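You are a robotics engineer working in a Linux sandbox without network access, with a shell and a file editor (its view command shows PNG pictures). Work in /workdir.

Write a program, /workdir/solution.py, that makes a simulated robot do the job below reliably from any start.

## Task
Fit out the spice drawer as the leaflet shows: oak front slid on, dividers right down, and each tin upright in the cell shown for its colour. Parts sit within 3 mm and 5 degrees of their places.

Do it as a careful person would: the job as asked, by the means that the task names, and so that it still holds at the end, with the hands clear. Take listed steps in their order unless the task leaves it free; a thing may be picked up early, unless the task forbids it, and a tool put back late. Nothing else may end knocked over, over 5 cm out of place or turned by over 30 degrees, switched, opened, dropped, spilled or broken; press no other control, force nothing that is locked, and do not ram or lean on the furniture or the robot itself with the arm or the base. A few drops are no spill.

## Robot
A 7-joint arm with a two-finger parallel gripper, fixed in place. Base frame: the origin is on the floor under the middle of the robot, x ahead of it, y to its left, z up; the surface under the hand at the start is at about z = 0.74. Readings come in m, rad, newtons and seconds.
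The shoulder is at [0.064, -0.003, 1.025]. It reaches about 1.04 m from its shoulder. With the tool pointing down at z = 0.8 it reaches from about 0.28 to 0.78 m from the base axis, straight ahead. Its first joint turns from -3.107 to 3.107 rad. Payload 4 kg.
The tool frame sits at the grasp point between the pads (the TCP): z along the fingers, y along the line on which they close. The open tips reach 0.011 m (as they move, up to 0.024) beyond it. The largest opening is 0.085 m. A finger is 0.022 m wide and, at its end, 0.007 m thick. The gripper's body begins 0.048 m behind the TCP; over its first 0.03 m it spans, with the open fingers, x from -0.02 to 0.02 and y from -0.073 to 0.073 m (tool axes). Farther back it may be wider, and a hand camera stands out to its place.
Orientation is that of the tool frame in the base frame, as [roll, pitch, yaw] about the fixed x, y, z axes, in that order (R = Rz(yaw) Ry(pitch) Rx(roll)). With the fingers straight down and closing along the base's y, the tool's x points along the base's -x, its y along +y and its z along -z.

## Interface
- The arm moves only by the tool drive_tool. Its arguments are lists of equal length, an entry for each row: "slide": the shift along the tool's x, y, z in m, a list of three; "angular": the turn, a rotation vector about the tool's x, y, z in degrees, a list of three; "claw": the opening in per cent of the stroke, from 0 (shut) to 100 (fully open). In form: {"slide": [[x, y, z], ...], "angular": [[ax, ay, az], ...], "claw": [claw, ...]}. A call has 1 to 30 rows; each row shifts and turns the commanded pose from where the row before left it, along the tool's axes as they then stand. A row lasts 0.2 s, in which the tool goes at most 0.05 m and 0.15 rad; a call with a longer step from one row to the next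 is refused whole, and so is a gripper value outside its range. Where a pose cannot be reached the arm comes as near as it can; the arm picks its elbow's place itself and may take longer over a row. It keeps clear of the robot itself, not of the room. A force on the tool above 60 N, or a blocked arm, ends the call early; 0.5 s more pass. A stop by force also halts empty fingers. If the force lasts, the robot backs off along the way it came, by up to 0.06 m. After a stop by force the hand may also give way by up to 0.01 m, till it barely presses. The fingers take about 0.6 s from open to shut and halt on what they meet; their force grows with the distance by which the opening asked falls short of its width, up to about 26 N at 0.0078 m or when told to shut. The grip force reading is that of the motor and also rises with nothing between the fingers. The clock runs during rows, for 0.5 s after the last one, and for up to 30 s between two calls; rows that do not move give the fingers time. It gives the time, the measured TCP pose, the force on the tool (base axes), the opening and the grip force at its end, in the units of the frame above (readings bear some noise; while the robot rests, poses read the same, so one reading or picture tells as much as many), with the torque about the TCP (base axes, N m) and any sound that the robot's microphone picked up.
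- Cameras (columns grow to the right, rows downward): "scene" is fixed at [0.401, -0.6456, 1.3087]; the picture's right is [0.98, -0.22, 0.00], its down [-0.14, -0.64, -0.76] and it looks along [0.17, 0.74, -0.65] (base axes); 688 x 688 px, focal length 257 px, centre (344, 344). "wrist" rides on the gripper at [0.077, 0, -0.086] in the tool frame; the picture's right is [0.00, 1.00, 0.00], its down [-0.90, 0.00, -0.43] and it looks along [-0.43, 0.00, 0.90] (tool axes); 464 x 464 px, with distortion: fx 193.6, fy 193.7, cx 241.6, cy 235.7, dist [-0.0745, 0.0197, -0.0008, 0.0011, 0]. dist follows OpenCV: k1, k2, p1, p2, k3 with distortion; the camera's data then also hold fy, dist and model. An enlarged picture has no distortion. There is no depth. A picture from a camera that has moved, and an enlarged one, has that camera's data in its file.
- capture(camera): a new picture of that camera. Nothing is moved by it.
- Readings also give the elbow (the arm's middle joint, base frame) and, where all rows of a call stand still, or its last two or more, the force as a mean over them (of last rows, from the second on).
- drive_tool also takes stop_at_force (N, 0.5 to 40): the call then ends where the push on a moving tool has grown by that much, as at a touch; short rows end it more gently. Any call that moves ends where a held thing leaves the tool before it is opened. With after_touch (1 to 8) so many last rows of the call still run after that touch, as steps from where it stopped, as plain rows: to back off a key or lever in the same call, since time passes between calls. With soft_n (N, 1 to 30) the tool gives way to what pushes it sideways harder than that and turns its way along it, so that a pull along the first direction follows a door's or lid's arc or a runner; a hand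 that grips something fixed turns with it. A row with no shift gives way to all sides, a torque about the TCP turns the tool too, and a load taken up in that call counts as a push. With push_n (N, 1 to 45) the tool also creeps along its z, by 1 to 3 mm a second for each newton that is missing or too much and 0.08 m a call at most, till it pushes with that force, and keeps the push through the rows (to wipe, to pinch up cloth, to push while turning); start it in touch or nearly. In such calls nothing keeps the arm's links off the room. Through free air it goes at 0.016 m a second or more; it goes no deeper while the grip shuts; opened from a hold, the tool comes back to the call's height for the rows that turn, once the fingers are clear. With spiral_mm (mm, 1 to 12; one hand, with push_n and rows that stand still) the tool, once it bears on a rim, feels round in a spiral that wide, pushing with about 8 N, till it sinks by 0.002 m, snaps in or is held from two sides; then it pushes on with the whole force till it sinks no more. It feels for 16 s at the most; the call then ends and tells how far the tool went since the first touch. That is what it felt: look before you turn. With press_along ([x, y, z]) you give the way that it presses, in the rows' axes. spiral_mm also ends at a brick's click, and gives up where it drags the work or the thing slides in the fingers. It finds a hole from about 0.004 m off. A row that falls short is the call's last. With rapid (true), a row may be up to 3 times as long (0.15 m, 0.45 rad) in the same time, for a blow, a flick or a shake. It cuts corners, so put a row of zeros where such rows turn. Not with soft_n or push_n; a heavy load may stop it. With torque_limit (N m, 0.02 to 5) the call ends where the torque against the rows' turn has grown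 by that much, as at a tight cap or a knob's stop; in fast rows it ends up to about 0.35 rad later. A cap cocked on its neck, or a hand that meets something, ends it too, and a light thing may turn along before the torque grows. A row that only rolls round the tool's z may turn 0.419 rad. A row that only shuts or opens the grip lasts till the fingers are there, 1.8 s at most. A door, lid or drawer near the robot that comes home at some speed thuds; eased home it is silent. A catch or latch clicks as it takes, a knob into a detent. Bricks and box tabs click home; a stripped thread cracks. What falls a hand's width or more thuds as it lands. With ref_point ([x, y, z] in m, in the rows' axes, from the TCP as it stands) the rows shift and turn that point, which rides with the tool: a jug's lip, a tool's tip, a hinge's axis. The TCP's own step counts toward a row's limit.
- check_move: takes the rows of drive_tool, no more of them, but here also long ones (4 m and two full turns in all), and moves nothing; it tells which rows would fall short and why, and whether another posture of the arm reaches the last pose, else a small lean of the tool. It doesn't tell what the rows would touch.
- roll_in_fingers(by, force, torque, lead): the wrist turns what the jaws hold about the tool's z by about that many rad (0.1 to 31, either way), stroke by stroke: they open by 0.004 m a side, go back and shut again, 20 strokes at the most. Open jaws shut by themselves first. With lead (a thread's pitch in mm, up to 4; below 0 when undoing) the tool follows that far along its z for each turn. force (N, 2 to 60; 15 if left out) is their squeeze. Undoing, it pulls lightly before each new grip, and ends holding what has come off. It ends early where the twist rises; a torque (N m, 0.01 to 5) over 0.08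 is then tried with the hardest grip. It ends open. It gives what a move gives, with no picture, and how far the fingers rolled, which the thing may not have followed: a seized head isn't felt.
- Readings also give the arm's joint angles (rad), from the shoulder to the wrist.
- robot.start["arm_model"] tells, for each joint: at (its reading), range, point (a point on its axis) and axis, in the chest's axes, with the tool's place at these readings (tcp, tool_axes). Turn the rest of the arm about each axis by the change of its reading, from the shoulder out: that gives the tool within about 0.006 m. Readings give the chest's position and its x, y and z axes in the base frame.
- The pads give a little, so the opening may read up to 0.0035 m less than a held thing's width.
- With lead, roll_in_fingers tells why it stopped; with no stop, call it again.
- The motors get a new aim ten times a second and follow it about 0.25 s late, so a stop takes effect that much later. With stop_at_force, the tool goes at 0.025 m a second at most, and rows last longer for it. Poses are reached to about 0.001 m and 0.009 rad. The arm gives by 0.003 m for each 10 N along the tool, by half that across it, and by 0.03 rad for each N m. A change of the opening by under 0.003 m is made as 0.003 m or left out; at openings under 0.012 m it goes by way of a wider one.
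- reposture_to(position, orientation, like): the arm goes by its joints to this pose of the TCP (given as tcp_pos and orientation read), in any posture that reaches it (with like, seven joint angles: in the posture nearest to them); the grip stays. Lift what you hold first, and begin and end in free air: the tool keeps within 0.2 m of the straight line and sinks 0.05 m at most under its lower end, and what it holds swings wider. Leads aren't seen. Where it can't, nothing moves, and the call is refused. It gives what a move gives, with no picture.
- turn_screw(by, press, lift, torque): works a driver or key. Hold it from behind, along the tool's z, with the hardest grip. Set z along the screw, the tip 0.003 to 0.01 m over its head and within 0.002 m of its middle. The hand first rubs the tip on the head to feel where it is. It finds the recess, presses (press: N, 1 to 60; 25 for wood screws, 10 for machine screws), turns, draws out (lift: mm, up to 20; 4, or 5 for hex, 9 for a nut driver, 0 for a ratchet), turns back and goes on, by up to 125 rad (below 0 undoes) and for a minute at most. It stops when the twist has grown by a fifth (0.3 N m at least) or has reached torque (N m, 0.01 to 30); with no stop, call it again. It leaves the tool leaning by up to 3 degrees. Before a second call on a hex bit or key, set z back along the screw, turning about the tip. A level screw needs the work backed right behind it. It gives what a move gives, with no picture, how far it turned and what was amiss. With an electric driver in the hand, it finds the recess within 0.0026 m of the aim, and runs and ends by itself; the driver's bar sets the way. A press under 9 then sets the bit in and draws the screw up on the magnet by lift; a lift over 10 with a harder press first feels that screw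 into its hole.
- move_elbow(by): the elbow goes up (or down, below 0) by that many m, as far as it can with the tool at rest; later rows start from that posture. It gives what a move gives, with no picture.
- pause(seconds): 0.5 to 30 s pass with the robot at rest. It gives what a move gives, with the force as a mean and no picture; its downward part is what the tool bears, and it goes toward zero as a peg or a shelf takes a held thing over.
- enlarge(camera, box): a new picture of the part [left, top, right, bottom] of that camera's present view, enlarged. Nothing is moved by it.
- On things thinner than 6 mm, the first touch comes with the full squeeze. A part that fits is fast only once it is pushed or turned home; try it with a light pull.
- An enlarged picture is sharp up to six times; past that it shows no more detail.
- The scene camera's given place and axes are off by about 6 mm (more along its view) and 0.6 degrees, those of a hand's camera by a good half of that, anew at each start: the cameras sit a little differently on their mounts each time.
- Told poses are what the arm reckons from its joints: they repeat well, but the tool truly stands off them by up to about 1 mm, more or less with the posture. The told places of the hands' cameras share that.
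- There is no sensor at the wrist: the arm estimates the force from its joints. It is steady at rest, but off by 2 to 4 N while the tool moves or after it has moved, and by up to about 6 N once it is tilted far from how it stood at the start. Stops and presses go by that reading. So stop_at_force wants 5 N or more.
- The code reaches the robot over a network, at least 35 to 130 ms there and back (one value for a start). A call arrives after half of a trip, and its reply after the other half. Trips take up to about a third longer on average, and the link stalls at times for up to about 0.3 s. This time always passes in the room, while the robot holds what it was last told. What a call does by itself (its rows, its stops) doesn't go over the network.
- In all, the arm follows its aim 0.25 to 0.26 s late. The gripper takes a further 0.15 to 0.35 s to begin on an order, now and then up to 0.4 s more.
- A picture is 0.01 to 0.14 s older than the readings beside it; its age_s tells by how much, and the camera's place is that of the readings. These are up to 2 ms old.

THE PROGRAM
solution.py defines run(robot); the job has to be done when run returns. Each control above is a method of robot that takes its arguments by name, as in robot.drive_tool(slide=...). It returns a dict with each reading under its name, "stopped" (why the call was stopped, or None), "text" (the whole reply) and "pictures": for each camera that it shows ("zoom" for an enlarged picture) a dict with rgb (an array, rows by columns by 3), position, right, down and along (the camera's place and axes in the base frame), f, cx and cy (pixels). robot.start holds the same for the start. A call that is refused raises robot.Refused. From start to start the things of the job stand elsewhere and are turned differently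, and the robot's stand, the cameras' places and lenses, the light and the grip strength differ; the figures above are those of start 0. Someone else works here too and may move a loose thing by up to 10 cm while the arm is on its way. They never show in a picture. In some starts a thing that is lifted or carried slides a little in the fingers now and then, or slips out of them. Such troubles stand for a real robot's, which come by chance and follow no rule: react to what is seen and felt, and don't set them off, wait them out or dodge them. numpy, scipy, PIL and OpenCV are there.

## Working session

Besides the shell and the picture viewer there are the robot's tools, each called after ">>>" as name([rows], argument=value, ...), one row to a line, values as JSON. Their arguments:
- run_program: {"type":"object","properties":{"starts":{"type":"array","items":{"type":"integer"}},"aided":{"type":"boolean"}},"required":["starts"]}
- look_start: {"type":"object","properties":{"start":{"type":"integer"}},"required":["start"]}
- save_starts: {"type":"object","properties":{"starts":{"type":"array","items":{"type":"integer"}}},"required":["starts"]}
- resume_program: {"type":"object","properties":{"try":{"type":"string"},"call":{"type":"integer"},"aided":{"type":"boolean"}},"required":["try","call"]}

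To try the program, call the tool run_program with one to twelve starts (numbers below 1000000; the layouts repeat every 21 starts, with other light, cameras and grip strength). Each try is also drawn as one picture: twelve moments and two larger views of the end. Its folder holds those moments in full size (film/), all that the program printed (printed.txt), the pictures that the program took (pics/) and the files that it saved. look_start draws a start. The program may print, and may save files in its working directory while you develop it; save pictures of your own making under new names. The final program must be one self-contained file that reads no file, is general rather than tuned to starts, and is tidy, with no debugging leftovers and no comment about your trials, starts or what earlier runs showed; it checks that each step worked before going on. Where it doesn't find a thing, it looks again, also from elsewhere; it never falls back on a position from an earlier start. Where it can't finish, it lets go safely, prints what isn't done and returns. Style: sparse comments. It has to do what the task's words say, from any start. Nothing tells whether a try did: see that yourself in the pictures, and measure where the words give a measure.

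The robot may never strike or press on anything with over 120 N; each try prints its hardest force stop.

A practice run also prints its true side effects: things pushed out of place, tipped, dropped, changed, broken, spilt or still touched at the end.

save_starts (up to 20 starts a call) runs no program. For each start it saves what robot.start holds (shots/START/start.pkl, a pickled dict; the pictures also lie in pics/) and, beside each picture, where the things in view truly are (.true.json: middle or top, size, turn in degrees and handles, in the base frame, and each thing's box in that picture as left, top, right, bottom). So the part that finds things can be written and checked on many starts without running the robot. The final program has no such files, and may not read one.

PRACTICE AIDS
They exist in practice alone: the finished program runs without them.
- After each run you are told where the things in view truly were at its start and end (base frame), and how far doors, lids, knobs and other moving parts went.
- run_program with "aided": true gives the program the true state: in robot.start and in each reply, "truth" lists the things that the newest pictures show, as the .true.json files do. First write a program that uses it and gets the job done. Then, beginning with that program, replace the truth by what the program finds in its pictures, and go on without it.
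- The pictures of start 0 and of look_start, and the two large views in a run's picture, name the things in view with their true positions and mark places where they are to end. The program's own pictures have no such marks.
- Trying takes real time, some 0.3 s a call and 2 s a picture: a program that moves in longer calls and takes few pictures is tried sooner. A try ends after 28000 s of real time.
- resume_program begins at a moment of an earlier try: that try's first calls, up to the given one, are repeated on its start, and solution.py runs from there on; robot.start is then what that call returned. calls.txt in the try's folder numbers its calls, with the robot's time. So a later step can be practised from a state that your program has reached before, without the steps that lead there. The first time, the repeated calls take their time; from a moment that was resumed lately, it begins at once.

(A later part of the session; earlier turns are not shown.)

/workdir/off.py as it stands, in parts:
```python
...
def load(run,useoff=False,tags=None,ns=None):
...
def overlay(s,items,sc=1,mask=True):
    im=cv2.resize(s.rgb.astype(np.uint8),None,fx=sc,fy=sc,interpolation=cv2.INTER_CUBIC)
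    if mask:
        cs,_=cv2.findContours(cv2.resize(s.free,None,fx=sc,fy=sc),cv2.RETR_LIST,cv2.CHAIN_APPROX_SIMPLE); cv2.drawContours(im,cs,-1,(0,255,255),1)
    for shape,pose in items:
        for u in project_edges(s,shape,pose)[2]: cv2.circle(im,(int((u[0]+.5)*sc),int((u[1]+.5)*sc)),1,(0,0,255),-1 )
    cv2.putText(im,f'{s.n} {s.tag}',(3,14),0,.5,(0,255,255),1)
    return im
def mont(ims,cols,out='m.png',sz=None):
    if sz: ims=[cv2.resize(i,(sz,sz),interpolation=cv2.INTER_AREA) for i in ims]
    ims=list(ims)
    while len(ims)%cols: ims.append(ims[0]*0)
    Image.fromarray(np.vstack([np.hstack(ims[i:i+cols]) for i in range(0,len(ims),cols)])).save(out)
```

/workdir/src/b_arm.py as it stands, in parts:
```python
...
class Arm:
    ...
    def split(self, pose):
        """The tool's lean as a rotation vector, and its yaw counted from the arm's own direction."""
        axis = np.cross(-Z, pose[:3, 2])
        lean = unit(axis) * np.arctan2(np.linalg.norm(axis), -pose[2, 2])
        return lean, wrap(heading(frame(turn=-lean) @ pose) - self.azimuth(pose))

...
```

```bash
cd /workdir && awk '/the tin slipped/{f=1} f' runs/028_start74/log.txt | awk '/^choose paprika/{exit} 1' | grep -E -B4 'TROUBLE' | grep -v -E '^   shot|^==|^--|  part ' | cut -c1-300; echo; awk '/the tin slipped/{f=1} f' runs/028_start74/log.txt | awk '/^choose paprika/{exit} 1' | grep -E '^grasp|^aside|^near.*support 0.(2[5-9]|[3-9])|TROUBLE' | cut -c1-200
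```

```text
TROUBLE 736.2 the tin slipped out of the fingers
near tin [ 0.4341 -0.3551  0.7628] -40 89 support 0.38 square 0.26 None
grasp tin 0.98 [ 0.4391 -0.3601  0.7717] yaw -45 lean [25.853 25.809 -0.   ] 0.048 0.078 pad [ -8.793   0.    -35.253]
   go 897.3 [ 0.4644 -0.3854  0.8758] miss [-5.515  6.156  1.595] [  0.491  -0.079 -10.046] F [-1.6  0.3 -0.7] w 0.0779 el 1.17 q [-0.7  1.2  0.2  0.4 -0.1  2.   0.2]  
TROUBLE 897.3 the arm did not get where it was sent
choose cinnamon tin margin 6.2
grasp tin 1.13 [ 0.4287 -0.3508  0.7711] yaw -45 lean [27.047 26.695 -0.   ] 0.048 0.078 pad [ -8.793   0.    -48.253]
   go 955.9 [ 0.4547 -0.377   0.8756] miss [-5.376  8.89   0.61 ] [  0.129   0.255 -12.211] F [-2.  -0.7 -1.7] w 0.0779 el 1.17 q [-0.8  1.2 -0.1  0.5  0.1  2.   0.2]  
TROUBLE 955.9 the arm did not get where it was sent
   go 1285.9 [ 0.5979 -0.0965  0.9185] miss [-0.502  0.143 -0.016] [-0.208 -0.003 -0.029] F [-0.6  1.9 -0.9] w 0.0853 el 1.35 q [-0.4  0.7 -0.3  1.3  0.2  1.2  1.7]  
choose cinnamon tin margin 0.8
TROUBLE 1285.9 the cinnamon tin is not to be found

TROUBLE 736.2 the tin slipped out of the fingers
near tin [0.6734 0.3839 0.7648] 127 90 support 0.42 square 0.41 None
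near tin [0.6733 0.3844 0.7646] -56 88 support 0.34 square 0.31 None
grasp tin 6.77 [0.6876 0.3647 0.775 ] yaw -54 lean [-6.045 -4.439  0.   ] 0.048 0.078 pad [-10.988  -0.    -18.447]
aside [ 0.4651 -0.3851  0.764 ] 90.0 lean (array([-0.0926, -0.0926,  0.    ]), np.float64(-0.026008478511161837))
near tin [ 0.4341 -0.3551  0.7628] -40 89 support 0.38 square 0.26 None
grasp tin 0.98 [ 0.4391 -0.3601  0.7717] yaw -45 lean [25.853 25.809 -0.   ] 0.048 0.078 pad [ -8.793   0.    -35.253]
TROUBLE 897.3 the arm did not get where it was sent
near tin [ 0.434  -0.3547  0.7636] -44 89 support 0.30 square 0.30 None
near tin [ 0.4327 -0.3548  0.7623] 129 91 support 0.31 square 0.22 None
grasp tin 1.13 [ 0.4287 -0.3508  0.7711] yaw -45 lean [27.047 26.695 -0.   ] 0.048 0.078 pad [ -8.793   0.    -48.253]
TROUBLE 955.9 the arm did not get where it was sent
near tin [ 0.4339 -0.355   0.7636] -62 90 support 0.28 square 0.28 None
near tin [ 0.4001 -0.5696  0.7993] -86 61 support 0.30 square 0.00 None
near tin [ 0.4339 -0.355   0.7635] -44 90 support 0.28 square 0.28 None
near tin [ 0.4662 -0.2548  0.7839] -180 179 support 0.29 square 0.00 None
near tin [ 0.6085 -0.5221  0.7921] -26 161 support 0.33 square 0.00 None
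near tin [ 0.5859 -0.2272  0.7911] -180 177 support 0.25 square 0.00 None
near tin [0.5931 0.0907 0.7839] 0 87 support 0.28 square 0.27 None
near tin [0.5375 0.2014 0.7732] 0 86 support 0.25 square 0.00 None
near tin [ 0.6213 -0.5199  0.7875] 180 174 support 0.30 square 0.22 None
near tin [ 0.6773 -0.0001  0.7835] 0 87 support 0.28 square 0.21 None
near tin [ 0.6773 -0.0001  0.7835] 0 87 support 0.28 square 0.21 None
near tin [0.7867 0.3506 0.7814] 128 172 support 0.27 square 0.18 None
near tin [0.7039 0.5487 0.7792] 86 57 support 0.26 square 0.00 None
near tin [ 0.8706 -0.0599  0.7852] 0 56 support 0.33 square 0.00 None
near tin [0.8349 0.0608 0.7758] 0 70 support 0.34 square 0.00 None
near tin [0.8317 0.1653 0.7876] 0 71 support 0.34 square 0.00 None
near tin [0.7872 0.3503 0.7818] 128 171 support 0.26 square 0.17 None
near tin [0.8505 0.6049 0.8015] -172 67 support 0.30 square 0.00 None
near tin [ 0.4342 -0.3548  0.7619] 136 91 support 0.28 square 0.27 None
near tin [ 0.4342 -0.3549  0.7619] 134 90 support 0.29 square 0.27 None
near tin [ 0.4654 -0.2582  0.7838] 180 174 support 0.34 square 0.21 None
near tin [0.3859 0.2291 0.7623] -176 85 support 0.33 square 0.24 None
near tin [ 0.5444 -0.606   0.7878] 26 166 support 0.28 square 0.00 None
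near tin [ 0.5885 -0.2262  0.7843] 180 180 support 0.61 square 0.60 None
near tin [ 0.5376 -0.0289  0.7868] 0 86 support 0.31 square 0.25 None
near tin [0.537  0.199  0.7797] -178 86 support 0.25 square 0.21 None
near tin [0.7208 0.3224 0.8049] 51 11 support 0.25 square 0.00 None
near tin [ 0.8395 -0.0794  0.7653] 95 95 support 0.30 square 0.25 None
near tin [0.8505 0.6049 0.8015] -172 67 support 0.30 square 0.00 None
TROUBLE 1285.9 the cinnamon tin is not to be found
near tin [ 0.4341 -0.3548  0.7631] 171 90 support 0.29 square 0.29 None
near tin [ 0.394  -0.5845  0.7731] -90 70 support 0.25 square 0.00 None
near tin [ 0.4341 -0.3548  0.7632] 137 90 support 0.29 square 0.29 None
near tin [ 0.4547 -0.0283  0.7703] -177 86 support 0.28 square 0.19 None
near tin [0.3857 0.2335 0.7642] -176 85 support 0.27 square 0.24 None
near tin [ 0.6089 -0.5223  0.7916] -26 161 support 0.34 square 0.00 None
near tin [ 0.5884 -0.2257  0.783 ] -180 180 support 0.40 square 0.36 None
near tin [ 0.5349 -0.0139  0.8204] 1 85 support 0.26 square 0.00 None
near tin [0.5377 0.1999 0.7757] -176 87 support 0.31 square 0.23 None
near tin [ 0.6247 -0.5244  0.7858] -77 165 support 0.31 square 0.00 None
near tin [ 0.6773 -0.0003  0.7832] 0 87 support 0.29 square 0.21 None
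near tin [0.7032 0.5416 0.7886] 90 77 support 0.29 square 0.00 None
near tin [ 0.8773 -0.0743  0.7722] 87 81 support 0.34 square 0.00 None
near tin [0.8469 0.0152 0.7875] 0 70 support 0.32 square 0.00 None
near tin [0.8544 0.2341 0.767 ] 102 88 support 0.26 square 0.22 None
near tin [0.8471 0.6069 0.7965] -154 55 support 0.31 square 0.00 None
near tin [ 0.434  -0.3547  0.7621] 139 91 support 0.28 square 0.27 None
near tin [ 0.434  -0.3547  0.7621] 136 91 support 0.28 square 0.27 None
near tin [ 0.4651 -0.2547  0.7822] 180 178 support 0.48 square 0.00 None
near tin [0.3862 0.2324 0.7645] 2 85 support 0.30 square 0.22 None
near tin [ 0.5443 -0.6058  0.7884] 26 166 support 0.28 square 0.00 None
near tin [ 0.5886 -0.2262  0.783 ] -180 180 support 0.61 square 0.61 None
near tin [0.6104 0.2871 0.7836] 0 1 support 0.31 square 0.00 None
near tin [0.6994 0.5444 0.7767] 90 76 support 0.25 square 0.00 None
near tin [ 0.8773 -0.0743  0.7722] 87 81 support 0.34 square 0.00 None
near tin [0.8633 0.0361 0.7959] 106 99 support 0.30 square 0.00 None
near tin [0.8407 0.2615 0.7764] 0 71 support 0.28 square 0.00 None
near tin [0.8471 0.6069 0.7965] -154 55 support 0.31 square 0.00 None
```

```bash
cd /workdir && awk '/the tin slipped/{f=1} f' runs/028_start59/log.txt | grep -E '^   shot|^near|^grasp|^aside' | awk '/^grasp/{n++} n<5' | cut -c1-100 | tr '\n' ';' | cut -c1-3000; echo; awk '/the tin slipped/{f=1} f' runs/028_start74/log.txt | grep -E '^   shot|^near|^grasp|^aside' | awk '/^grasp/{n++} n<3' | cut -c1-60 | tr '\n' ';' | cut -c1-2000; grep -B8 'the tin slipped' runs/028_start{59,74}/log.txt | cut -c1-260
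```

```text
   shot 129 survey;   shot 130 survey;   shot 131 survey;   shot 132 survey;   shot 133 survey;   shot 134 survey;   shot 135 survey;   shot 136 survey;   shot 137 round tin;   shot 138 round tin;   shot 139 round tin;   shot 140 round tin;   shot 141 round tin;   shot 142 round tin;near tin [0.6641 0.4073 0.7696] 107 96 support 0.34 square 0.46 None;   shot 143 round tin;   shot 144 round tin;   shot 145 round tin;near tin [0.6634 0.4112 0.7633] -73 89 support 0.53 square 0.48 None;grasp tin 5.63 [0.6602 0.4124 0.7746] yaw 104 lean [ -3.281 -16.407   0.   ] 0.048 0.078 pad [-10.98;aside [ 0.5068 -0.3062  0.764 ] 90.0 lean (array([ 0.0654,  0.1134, -0.    ]), np.float64(0.08349108;   shot 146 round tin;   shot 147 round tin;   shot 148 round tin;near tin [ 0.467  -0.2844  0.7635] -29 89 support 0.59 square 0.52 None;grasp tin 1.03 [ 0.4732 -0.2881  0.7728] yaw -30 lean [18.928 32.373 -0.   ] 0.048 0.078 pad [ -8.79;   shot 149 survey;   shot 150 survey;   shot 151 survey;   shot 152 survey;   shot 153 survey;   shot 154 survey;   shot 155 survey;   shot 156 survey;   shot 157 round tin;   shot 158 round tin;   shot 159 round tin;   shot 160 round tin;   shot 161 round tin;   shot 162 round tin;near tin [ 0.4668 -0.2855  0.764 ] -30 88 support 0.62 square 0.59 None;   shot 163 round tin;   shot 164 round tin;   shot 165 round tin;near tin [ 0.4666 -0.2847  0.763 ] -25 89 support 0.59 square 0.51 None;grasp tin 1.13 [ 0.4613 -0.282   0.7728] yaw -30 lean [18.555 32.588 -0.   ] 0.048 0.078 pad [ -8.79;   shot 166 survey;   shot 167 survey;   shot 168 survey;   shot 169 survey;   shot 170 survey;   shot 171 survey;   shot 172 survey;   shot 173 survey;   shot 174 round tin;   shot 175 round tin;   shot 176 round tin;   shot 177 round tin;   shot 178 round tin;   shot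 179 round tin;near tin [ 0.4671 -0.2849  0.7627] -30 88 support 0.63 square 0.59 None;   shot 180 round tin;   shot 181 round tin;   shot 182 round tin;near tin [ 0.4667 -0.2847  0.7632] -30 89 support 0.59 square 0.50 None;grasp tin 1.26 [ 0.4504 -0.2752  0.7728] yaw -30 lean [18.816 32.438 -0.   ] 0.048 0.078 pad [ -8.79;aside [ 0.47  -0.32   0.825] 0.0 lean (array([ 0.2372, -0.8851,  0.    ]), np.float64(0.937563244015;   shot 183 round tin;   shot 184 round tin;   shot 185 round tin;near tin [ 0.4687 -0.3202  0.7832] -165 180 support 0.61 square 0.58 None;

   shot 104 survey;   shot 105 survey;   shot 106 survey;   shot 107 survey;   shot 108 survey;   shot 109 survey;   shot 110 survey;   shot 111 survey;   shot 112 round tin;   shot 113 round tin;   shot 114 round tin;   shot 115 round tin;   shot 116 round tin;   shot 117 round tin;near tin [0.6734 0.3839 0.7648] 127 90 support 0.42 square 0;   shot 118 round tin;   shot 119 round tin;   shot 120 round tin;near tin [0.6733 0.3844 0.7646] -56 88 support 0.34 square 0;   shot 121 round tin;   shot 122 round tin;   shot 123 round tin;   shot 124 round tin;   shot 125 round tin;   shot 126 round tin;grasp tin 6.77 [0.6876 0.3647 0.775 ] yaw -54 lean [-6.045 -;aside [ 0.4651 -0.3851  0.764 ] 90.0 lean (array([-0.0926, -;   shot 127 round tin;   shot 128 round tin;   shot 129 round tin;near tin [ 0.4341 -0.3551  0.7628] -40 89 support 0.38 squar;grasp tin 0.98 [ 0.4391 -0.3601  0.7717] yaw -45 lean [25.85;   shot 130 survey;   shot 131 survey;   shot 132 survey;   shot 133 survey;   shot 134 survey;   shot 135 survey;   shot 136 survey;   shot 137 survey;   shot 138 round tin;   shot 139 round tin;   shot 140 round tin;near tin [ 0.434  -0.3547  0.7636] -44 89 support 0.30 squar;   shot 141 round tin;   shot 142 round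 tin;   shot 143 round tin;near tin [ 0.4327 -0.3548  0.7623] 129 91 support 0.31 squar;
runs/028_start59/log.txt-   go 739.1 [0.7141 0.3191 0.8205] miss [ 0.729 -0.256 -0.756] [-0.181  0.074 -0.176] F [ 1.5  1.5 -0.6] w 0.0725 el 1.20 q [ 0.4  1.1 -0.1  0.7  0.1  1.2 -0. ]  
runs/028_start59/log.txt-   go 741.7 [0.7142 0.319  0.8211] miss [ 0.537 -0.025  0.032] [-0.159  0.065 -0.154] F [1.  0.8 0.2] w 0.0477 el 1.20 q [ 0.4  1.1 -0.1  0.7  0.1  1.2 -0. ]  
runs/028_start59/log.txt-   go 743.0 [0.7142 0.319  0.8411] miss [-0.17   0.662  0.335] [-0.044  0.18  -0.154] F [1.3 0.4 0.5] w 0.0477 el 1.21 q [ 0.4  1.1 -0.1  0.7  0.1  1.2 -0. ]  
runs/028_start59/log.txt-   go 744.6 [0.7141 0.3191 0.93  ] miss [-0.248  0.134 -0.677] [-0.153 -0.015 -0.135] F [ 0.6  0.2 -0.6] w 0.0481 el 1.22 q [ 0.4  1.1 -0.1  0.5  0.1  1.5 -0. ]  
runs/028_start59/log.txt-== held tin
runs/028_start59/log.txt-   shot 128 held tin
runs/028_start59/log.txt-hold [ 0.127 -0.137 -7.964] [-0.003 -0.002  0.   ] 0.57
runs/028_start59/log.txt-   go 745.3 [0.5311 0.0534 0.9379] miss [183.199 265.876  -5.306] [-2.852  0.163 18.605] F [0.3 0.8 0.5] w 0.0155 el 1.22 q [ 0.4  1.1 -0.1  0.4  0.1  1.5 -0. ]  stopped in row 1: the held thing left the tool; the commanded pose is now
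runs/028_start59/log.txt:TROUBLE 745.3 the tin slipped out of the fingers
--
runs/028_start74/log.txt-== wide
runs/028_start74/log.txt-   shot 103 wide
runs/028_start74/log.txt-grasp tin 0.14 [0.6269 0.446  0.8203] yaw 38 lean [ 4.946 -6.288  0.   ] 0.048 0.072 pad [-1.542  0.    -4.591]
runs/028_start74/log.txt-   go 727.6 [0.6203 0.4408 0.8797] miss [ 0.26  -0.184  0.053] [-0.107  0.018  0.084] F [-1.1 -0.2 -1.8] w 0.0724 el 1.24 q [ 0.6  1.  -0.2  0.7  0.2  1.3 -0.1]  
runs/028_start74/log.txt-   go 730.8 [0.6269 0.446  0.8203] miss [ 0.694 -0.075 -0.344] [-0.116 -0.091  0.197] F [-1.6 -1.1 -0.5] w 0.0724 el 1.21 q [ 0.6  1.1 -0.2  0.7  0.2  1.2 -0.1]  
runs/028_start74/log.txt-   go 733.5 [0.627  0.4459 0.8206] miss [0.488 0.066 0.428] [-0.077  0.042  0.044] F [-1.6 -0.8  1.3] w 0.0479 el 1.21 q [ 0.6  1.1 -0.2  0.7  0.2  1.2 -0.1]  
runs/028_start74/log.txt-   go 734.9 [0.627  0.446  0.8406] miss [ 0.173 -0.255 -0.169] [-0.02   0.042  0.044] F [-1.5  0.4 -1.7] w 0.0479 el 1.22 q [ 0.6  1.1 -0.2  0.7  0.2  1.2 -0.1]  
runs/028_start74/log.txt-   go 736.2 [0.627  0.4459 0.93  ] miss [  0.39    0.379 -17.004] [0.051 0.436 0.037] F [-1.6  0.6 -0.2] w 0.0252 el 1.24 q [ 0.6  1.1 -0.2  0.6  0.2  1.4 -0.1]  stopped in row 5: the held thing left the tool; the commanded pose is now
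runs/028_start74/log.txt:TROUBLE 736.2 the tin slipped out of the fingers
```

```bash
cd /workdir && cat > v2.py <<'EOF'
from off import *
run=sys.argv[1]; ns=list(map(int,sys.argv[2].split(',')))
S,_=load(run,True,ns=ns)
mont([overlay(s,[],mask=False) for s in S],int(sys.argv[3]),sys.argv[4] if len(sys.argv)>4 else 'm.png',sz=420)
EOF
python3 v2.py runs/028_start59 127,137,139,143,144,145,146,147,148 3 m.png; python3 v2.py runs/028_start74 118,119,120,127,128,129 3 m2.png
```

```text
(no output)
```

View /workdir/m.png

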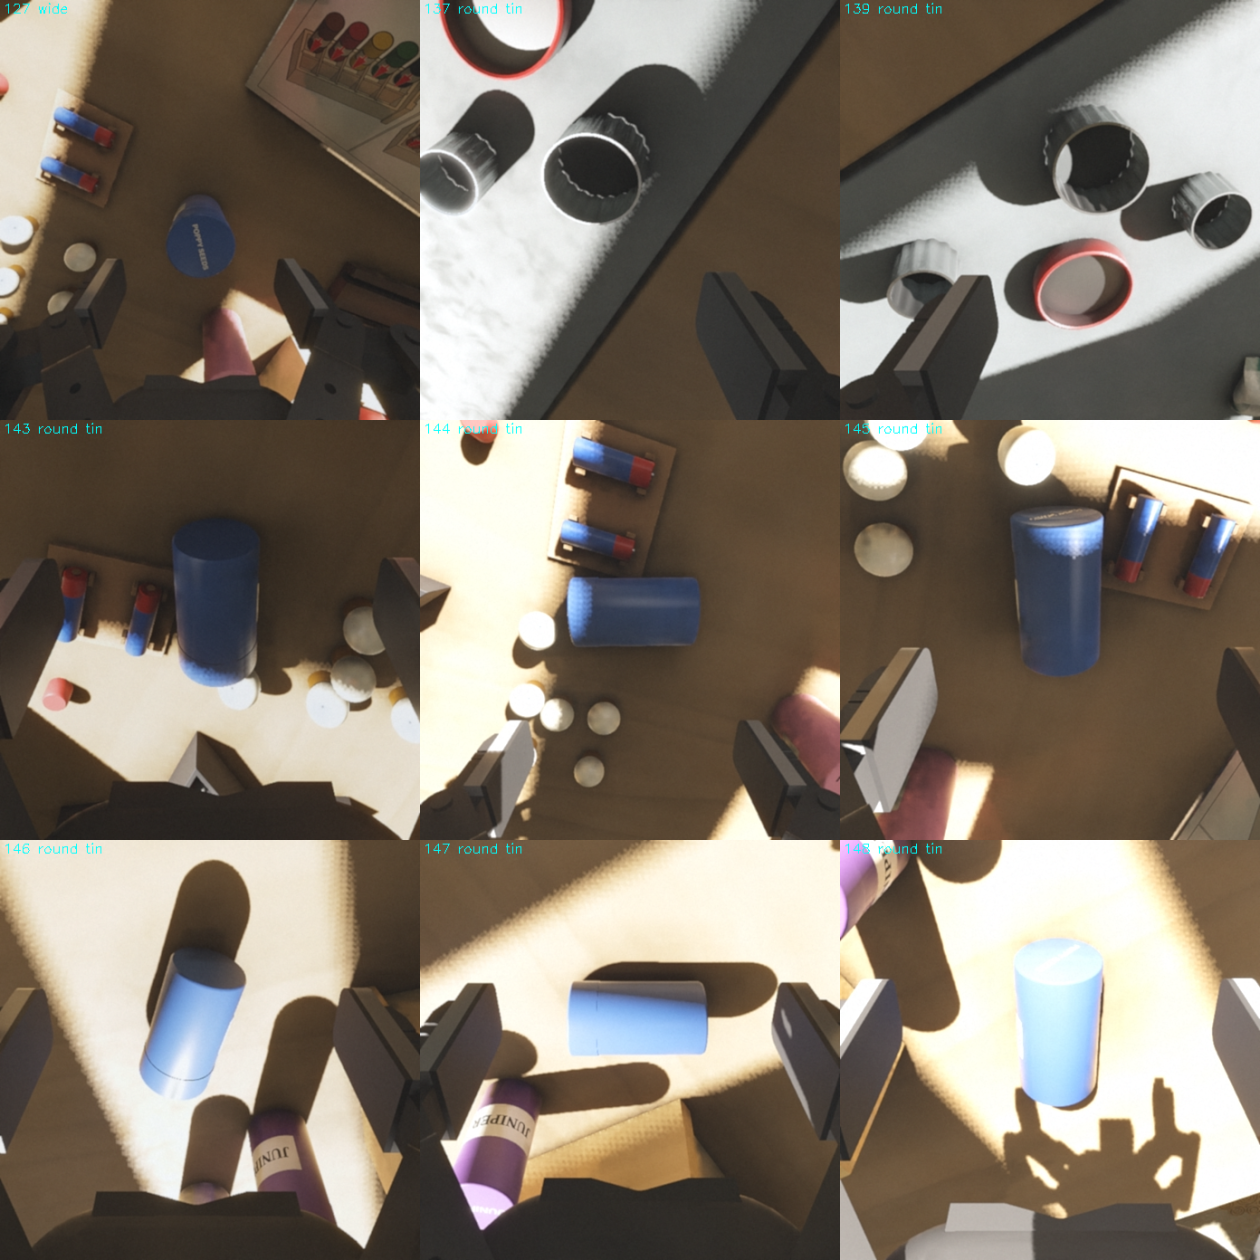

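View /workdir/m2.png

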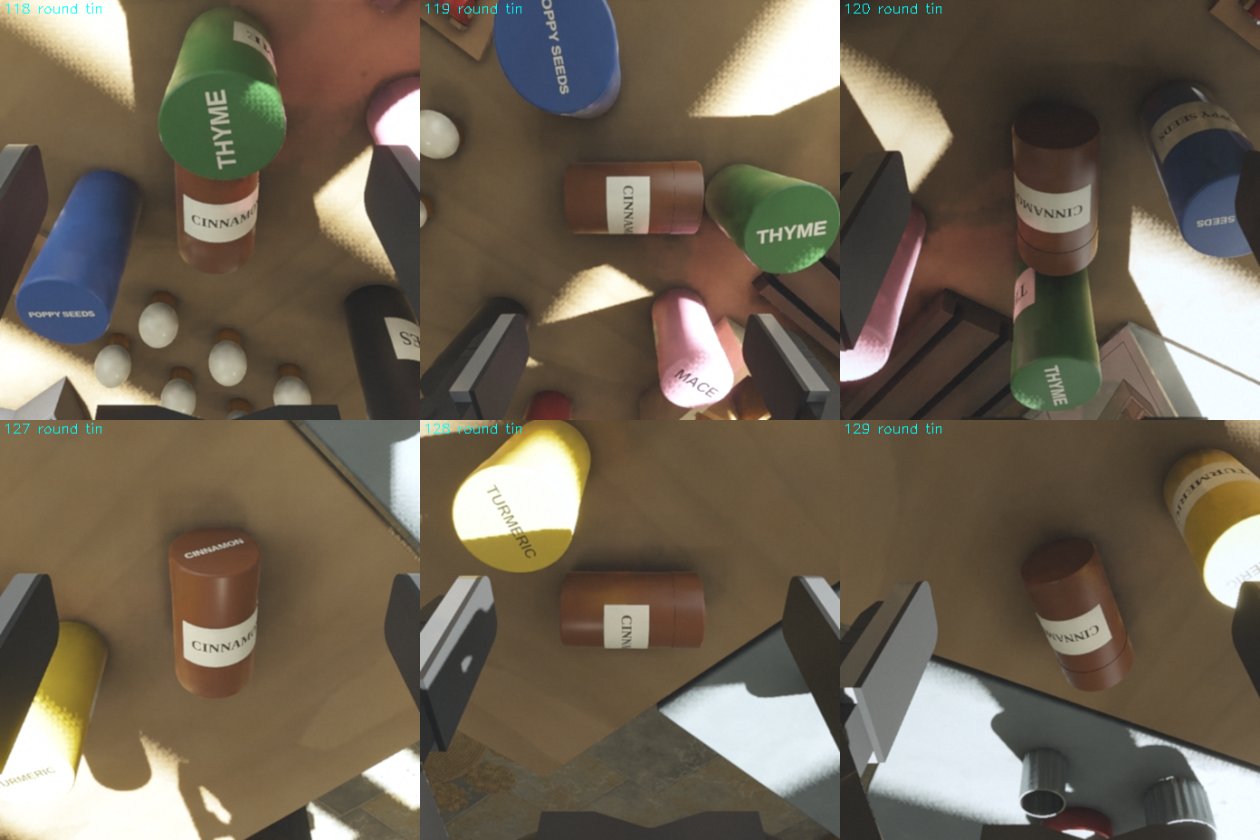

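```bash
cd /workdir; ls; wc -l src/*; ls runs | tail -30
```

```text
__pycache__
build.sh
cal3.npy
chk.py
col.pkl
dev
ex.sh
lay.py
lay.txt
m.png
m2.png
m_scene.png
m_t1.png
m_t7.png
meas.py
meas2.py
mont.py
o1.txt
o2.txt
off.py
par3.pkl
par3b.pkl
pics
res.py
runs
shots
slips.py
solution.py
src
src_bak1
src_bak2
src_bak3
src_bak4
start0
t.py
t1.py
t10.py
t11.py
t12.py
t13.py
t14.py
t15.py
t16.py
t17.py
t18.py
t19.py
t2.py
t3.py
t3b.py
t4.py
t5.py
t6.py
t7.py
t8.py
t9.py
tr.py
v.py
v2.py
vt.py
  123 src/a_geom.py
  128 src/b_arm.py
   69 src/c_cam.py
  319 src/d_fit.py
   22 src/dev.py
  416 src/e_parts.py
  501 src/f_job.py
 1578 total
021_start6
021_start7
021_start8
022_start10
022_start2
023_start0
023_start1
023_start2
023_start6
024_start0
024_start1
024_start3
024_start4
024_start5
024_start7
025_start10
025_start13
025_start16
025_start8
025_start9
026_start0
027_start0
028_start56
028_start57
028_start58
028_start59
028_start60
028_start61
028_start74
028_start75
```

```bash
cd /workdir; cat src/a_geom.py src/b_arm.py
```

```text
"""Fits out the spice drawer: oak front, long divider, short dividers, then the tins row by row."""
import copy
import functools
import itertools
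from collections import Counter, namedtuple

import cv2
import numpy as np
from scipy.fft import fft2, ifft2, next_fast_len
from scipy.optimize import linear_sum_assignment
from scipy.spatial.transform import Rotation

X, Y, Z = np.eye(3)
DEG = np.pi / 180
TABLE = 0.74
AREA = (0.24, 0.92, -0.74, 0.64)

# A part's frame lies in the middle of its top, z up, x along its length.
DRAWER = np.array([0.314, 0.134, 0.058])
FRONT = np.array([0.156, 0.018, 0.092])
PULL = np.array([0.100, 0.0065, 0.012])
RACK = np.array([0.257, 0.108, 0.018])
LONG = np.array([0.301, 0.006, 0.044])
SHORT = np.array([0.121, 0.006, 0.044])
TIN = np.array([0.048, 0.048, 0.085])
WALL, FLOOR, PITCH, RACK_FLOOR = 0.010, 0.007, 0.060, 0.005
GROOVES = PITCH * np.array([-1.5, -0.5, 0.5, 1.5])


def frame(position=(0, 0, 0), turn=(0, 0, 0)):
    pose = np.eye(4)
    pose[:3, :3] = turn if np.ndim(turn) == 2 else cv2.Rodrigues(np.array(turn, float))[0]
    pose[:3, 3] = position
    return pose


def inv(pose):
    return frame(-pose[:3, :3].T @ pose[:3, 3], pose[:3, :3].T)


def apply(pose, points):
    return np.asarray(points) @ pose[:3, :3].T + pose[:3, 3]


def rotvec(pose):
    return Rotation.from_matrix(pose[:3, :3]).as_rotvec()


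def unit(v):
    return v / (np.linalg.norm(v, axis=-1, keepdims=True) + 1e-12)


def wrap(angle, period=2 * np.pi):
    return (angle + period / 2) % period - period / 2


def heading(pose):
    return np.arctan2(pose[1, 0], pose[0, 0])


def tilt(pose):
    return np.arccos(np.clip(pose[2, 2], -1, 1))


def gap(a, b):
    return np.linalg.norm(a[:2, 3] - b[:2, 3])


def around(pose, radius):
    x, y = pose[:2, 3]
    return x - radius, x + radius, y - radius, y + radius


def raised(pose, height):
    return frame(height * Z) @ pose


def turned_about(pose, pivot, turn):
    return frame(pivot, turn) @ frame(-np.asarray(pivot)) @ pose


def tool_down(position, yaw, lean=0.0):
    """Tool pose with its x (the camera's side) along yaw; a lean swings the fingers that way."""
    return frame(position, yaw * Z) @ frame(turn=np.pi * X) @ frame(turn=lean * Y)


def lattice(xs, ys, zs):
    return np.array(list(itertools.product(xs, ys, zs)), float)


def box_corners(low, high):
    return lattice(*zip(low, high))


def tip_reach(width):
    return 0.057 * np.sqrt(1 - ((width / 2 - 0.006) / 0.057) ** 2) - 0.033


def hand_parts(width):
    """Corner sets of the convex pieces of the hand, in the tool frame; the camera comes last."""
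    h, tip = width / 2, tip_reach(width)
    parts = []
    for side in (1, -1):
        knuckle = box_corners((-0.016, h, tip - 0.058), (0.016, h + 0.026, tip - 0.044))
        pieces = [box_corners((-0.011, h, tip - 0.044), (0.011, h + 0.008, tip)),
                  np.vstack([knuckle, box_corners((-0.02, h, tip - 0.044), (0.02, h + 0.012, tip - 0.038))]),
                  np.vstack([knuckle, box_corners((-0.02, 0.005, -0.09), (0.02, 0.074, -0.062))])]
        parts += [piece * [1, side, 1] for piece in pieces]
    return parts + [box_corners((-0.02, -0.04, -0.09), (0.02, 0.04, -0.046)),
                    box_corners((-0.062, -0.043, -0.2), (0.03, 0.043, -0.078)),
                    box_corners((0.06, -0.024, -0.115), (0.104, 0.024, -0.076))]


@functools.lru_cache(None)
def hand_points(width):
    """Points all over the hand, in the tool frame."""
    points = []
    for part in hand_parts(width):
        for a, b in itertools.combinations(part, 2):
            points.append(np.linspace(a, b, int(np.linalg.norm(b - a) / 0.012) + 2))
    return np.unique(np.round(np.vstack(points) / 0.002), axis=0) * 0.002


class Trouble(Exception):
    """A step did not work out."""


class Slipped(Trouble):
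    """The held part has left the fingers."""


class Missing(Trouble):
    """A part is nowhere to be seen."""


class Arm:
    """Drives the tool along straight paths and keeps track of the pose that it is told to hold."""

    def __init__(self, robot):
        self.robot = robot
        start, model = robot.start, robot.start['arm_model']
        chest = frame(start['chest position'], np.array(start['chest axes']).T)
        joints = apply(chest, model['point'])
        self.shoulder = np.array([*joints[0, :2], joints[1, 2]])
        self.hand = np.linalg.norm(apply(chest, model['tcp']) - joints[5])
        self.upper, self.fore = np.linalg.norm(joints[3] - joints[1]), np.linalg.norm(joints[5] - joints[3])
        self.claw = 100.0
        self.load = np.zeros(3)
        self.note(start, True)

    def note(self, reply, anew=False):
        self.pose = frame(reply['tcp_pos'], Rotation.from_euler('xyz', reply['orientation']).as_matrix())
        self.width, self.joints = reply['width'], reply['joint angles']
        self.force, self.stopped = np.array(reply['ft_force']), reply['stopped']
        self.t = reply['t']; self.elbow = np.array(reply['elbow']); self.torque = np.array(reply['torque']); self.truth = near_truth(reply, self.pose)  # DEV
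        if anew:
            self.aim, self.readings = self.pose.copy(), 0

    def azimuth(self, pose):
        return np.arctan2(*(pose[:2, 3] - self.shoulder[:2])[::-1])

    def to_wrist(self, pose):
        return pose[:3, 3] - self.hand * pose[:3, 2] - self.shoulder

    def spare_reach(self, pose):
        return self.upper + self.fore - 0.008 - np.linalg.norm(self.to_wrist(pose))

    def can_reach(self, pose):
        """Whether the arm gets there with its elbow up and the wrist bent down, neither too little nor too far."""
        span = self.to_wrist(pose)
        length, along = np.linalg.norm(span), unit(span)
        cosine = np.clip((length ** 2 + self.fore ** 2 - self.upper ** 2) / (2 * length * self.fore), -1, 1)
        forearm = along * cosine - unit(Z - along * along[2]) * np.sqrt(1 - cosine ** 2)
        down = np.cross(unit(np.cross(Z, along)), forearm)
        return self.spare_reach(pose) > 0 and length > 0.3 and down @ pose[:3, 2] > 0 and 0.35 < np.arccos(forearm @ pose[:3, 2]) < 1.95

    def within_reach(self, pose):
        """Leans the tool about the foot of what it holds, just enough to reach."""
        pivot = apply(pose, self.load)
        axis = unit(np.cross(Z, self.shoulder - pivot))
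        for _ in range(40):
            short = -self.spare_reach(pose)
            if short <= 0:
                break
            pose = turned_about(pose, pivot, axis * min(0.05, 2.5 * short + 1e-4))
        return pose

    def split(self, pose):
        """The tool's lean as a rotation vector, and its yaw counted from the arm's own direction."""
        axis = np.cross(-Z, pose[:3, 2])
        lean = unit(axis) * np.arctan2(np.linalg.norm(axis), -pose[2, 2])
        return lean, wrap(heading(frame(turn=-lean) @ pose) - self.azimuth(pose))

    def path(self, start, end, step):
        """Poses from start to end that never turn the wrist through its dead zone."""
        (lean0, yaw0), (lean1, yaw1) = self.split(start), self.split(end)
        yaw0, yaw1 = yaw0 + self.azimuth(start), yaw1 + self.azimuth(end)
        foot0, foot1 = apply(start, self.load), apply(end, self.load)
        turn = np.hypot(yaw1 - yaw0, np.linalg.norm(lean1 - lean0))
        count = max(1, int(np.ceil(max(np.linalg.norm(foot1 - foot0) / step, turn / 0.13))))
        poses = []
        for s in np.arange(1, count + 1) / count:
            pose = frame(foot0 + s * (foot1 - foot0), lean0 + s * (lean1 - lean0))
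            poses.append(self.within_reach(pose @ tool_down((0, 0, 0), yaw0 + s * (yaw1 - yaw0)) @ frame(-self.load)))
        return poses

    def go(self, *targets, step=0.04, width=None, wait=0, free=True, **options):
        """Moves through the targets; True if nothing stopped it. With free, the tool ends in open air."""
        if width is not None:
            self.claw = float(np.clip(width / 0.085 * 100, 0, 100))
        rows, last = [], self.aim
        for target in targets:
            for pose in self.path(last, target, step):
                move = inv(last) @ pose
                count = int(max(np.linalg.norm(move[:3, 3]) / 0.049, np.linalg.norm(rotvec(move)) / 0.148)) + 1
                for k in range(1, count + 1):
                    rows.append(last @ frame(move[:3, 3] * k / count, rotvec(move) * k / count))
                last = pose
        rows += [last] * wait
        for first in range(0, len(rows), 30):
            slides, turns, aim = [], [], self.aim
            for pose in rows[first:first + 30]:
                # The robot rounds its rows, so each one makes up for what the last left over.
                move = inv(aim) @ pose
                slides.append(np.round(move[:3, 3], 4).tolist())
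                turns.append(np.round(rotvec(move) / DEG, 2).tolist())
                aim = aim @ frame(slides[-1], np.multiply(turns[-1], DEG))
            self.note(self.robot.drive_tool(slide=slides, angular=turns, claw=[self.claw] * len(slides), **options))
            self.aim = aim
            miss = inv(self.aim) @ self.pose
            log('   go', round(self.t, 1), self.aim[:3, 3], 'miss', (self.pose[:3, 3] - self.aim[:3, 3]) * 1e3, rotvec(miss) / DEG, 'F', self.force, 'w', self.width, 'el %.2f' % self.elbow[2], 'q', np.round(self.joints, 1), self.truth, (self.stopped or '')[:110])  # DEV
            if self.stopped or (free and np.linalg.norm(miss[:3, 3]) > 0.006):
                self.aim, self.readings = self.pose.copy(), 0
                return False
            if free and targets:
                # Each move lands a little off at random, so the mean of the readings tells the aim.
                self.readings += 1
                share = 1 / min(self.readings, 8)
                self.aim = self.aim @ frame(miss[:3, 3] * share, rotvec(miss) * share)
        return True

    def unwind(self, pose):
        """Rises well above the table and goes to the pose in an elbow-up posture."""
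        self.go(raised(self.aim, max(TABLE + 0.3 - self.aim[2, 3], 0)))
        pose = self.within_reach(pose)
        like = [self.azimuth(pose), 0.5, 0.0, 1.2, 0.0, 1.3, self.split(pose)[1]]
        angles = Rotation.from_matrix(pose[:3, :3]).as_euler('xyz').tolist()
        try:
            self.note(self.robot.reposture_to(position=pose[:3, 3].tolist(), orientation=angles, like=[float(q) for q in like]), True)
        except self.robot.Refused:
            self.go(pose)
```

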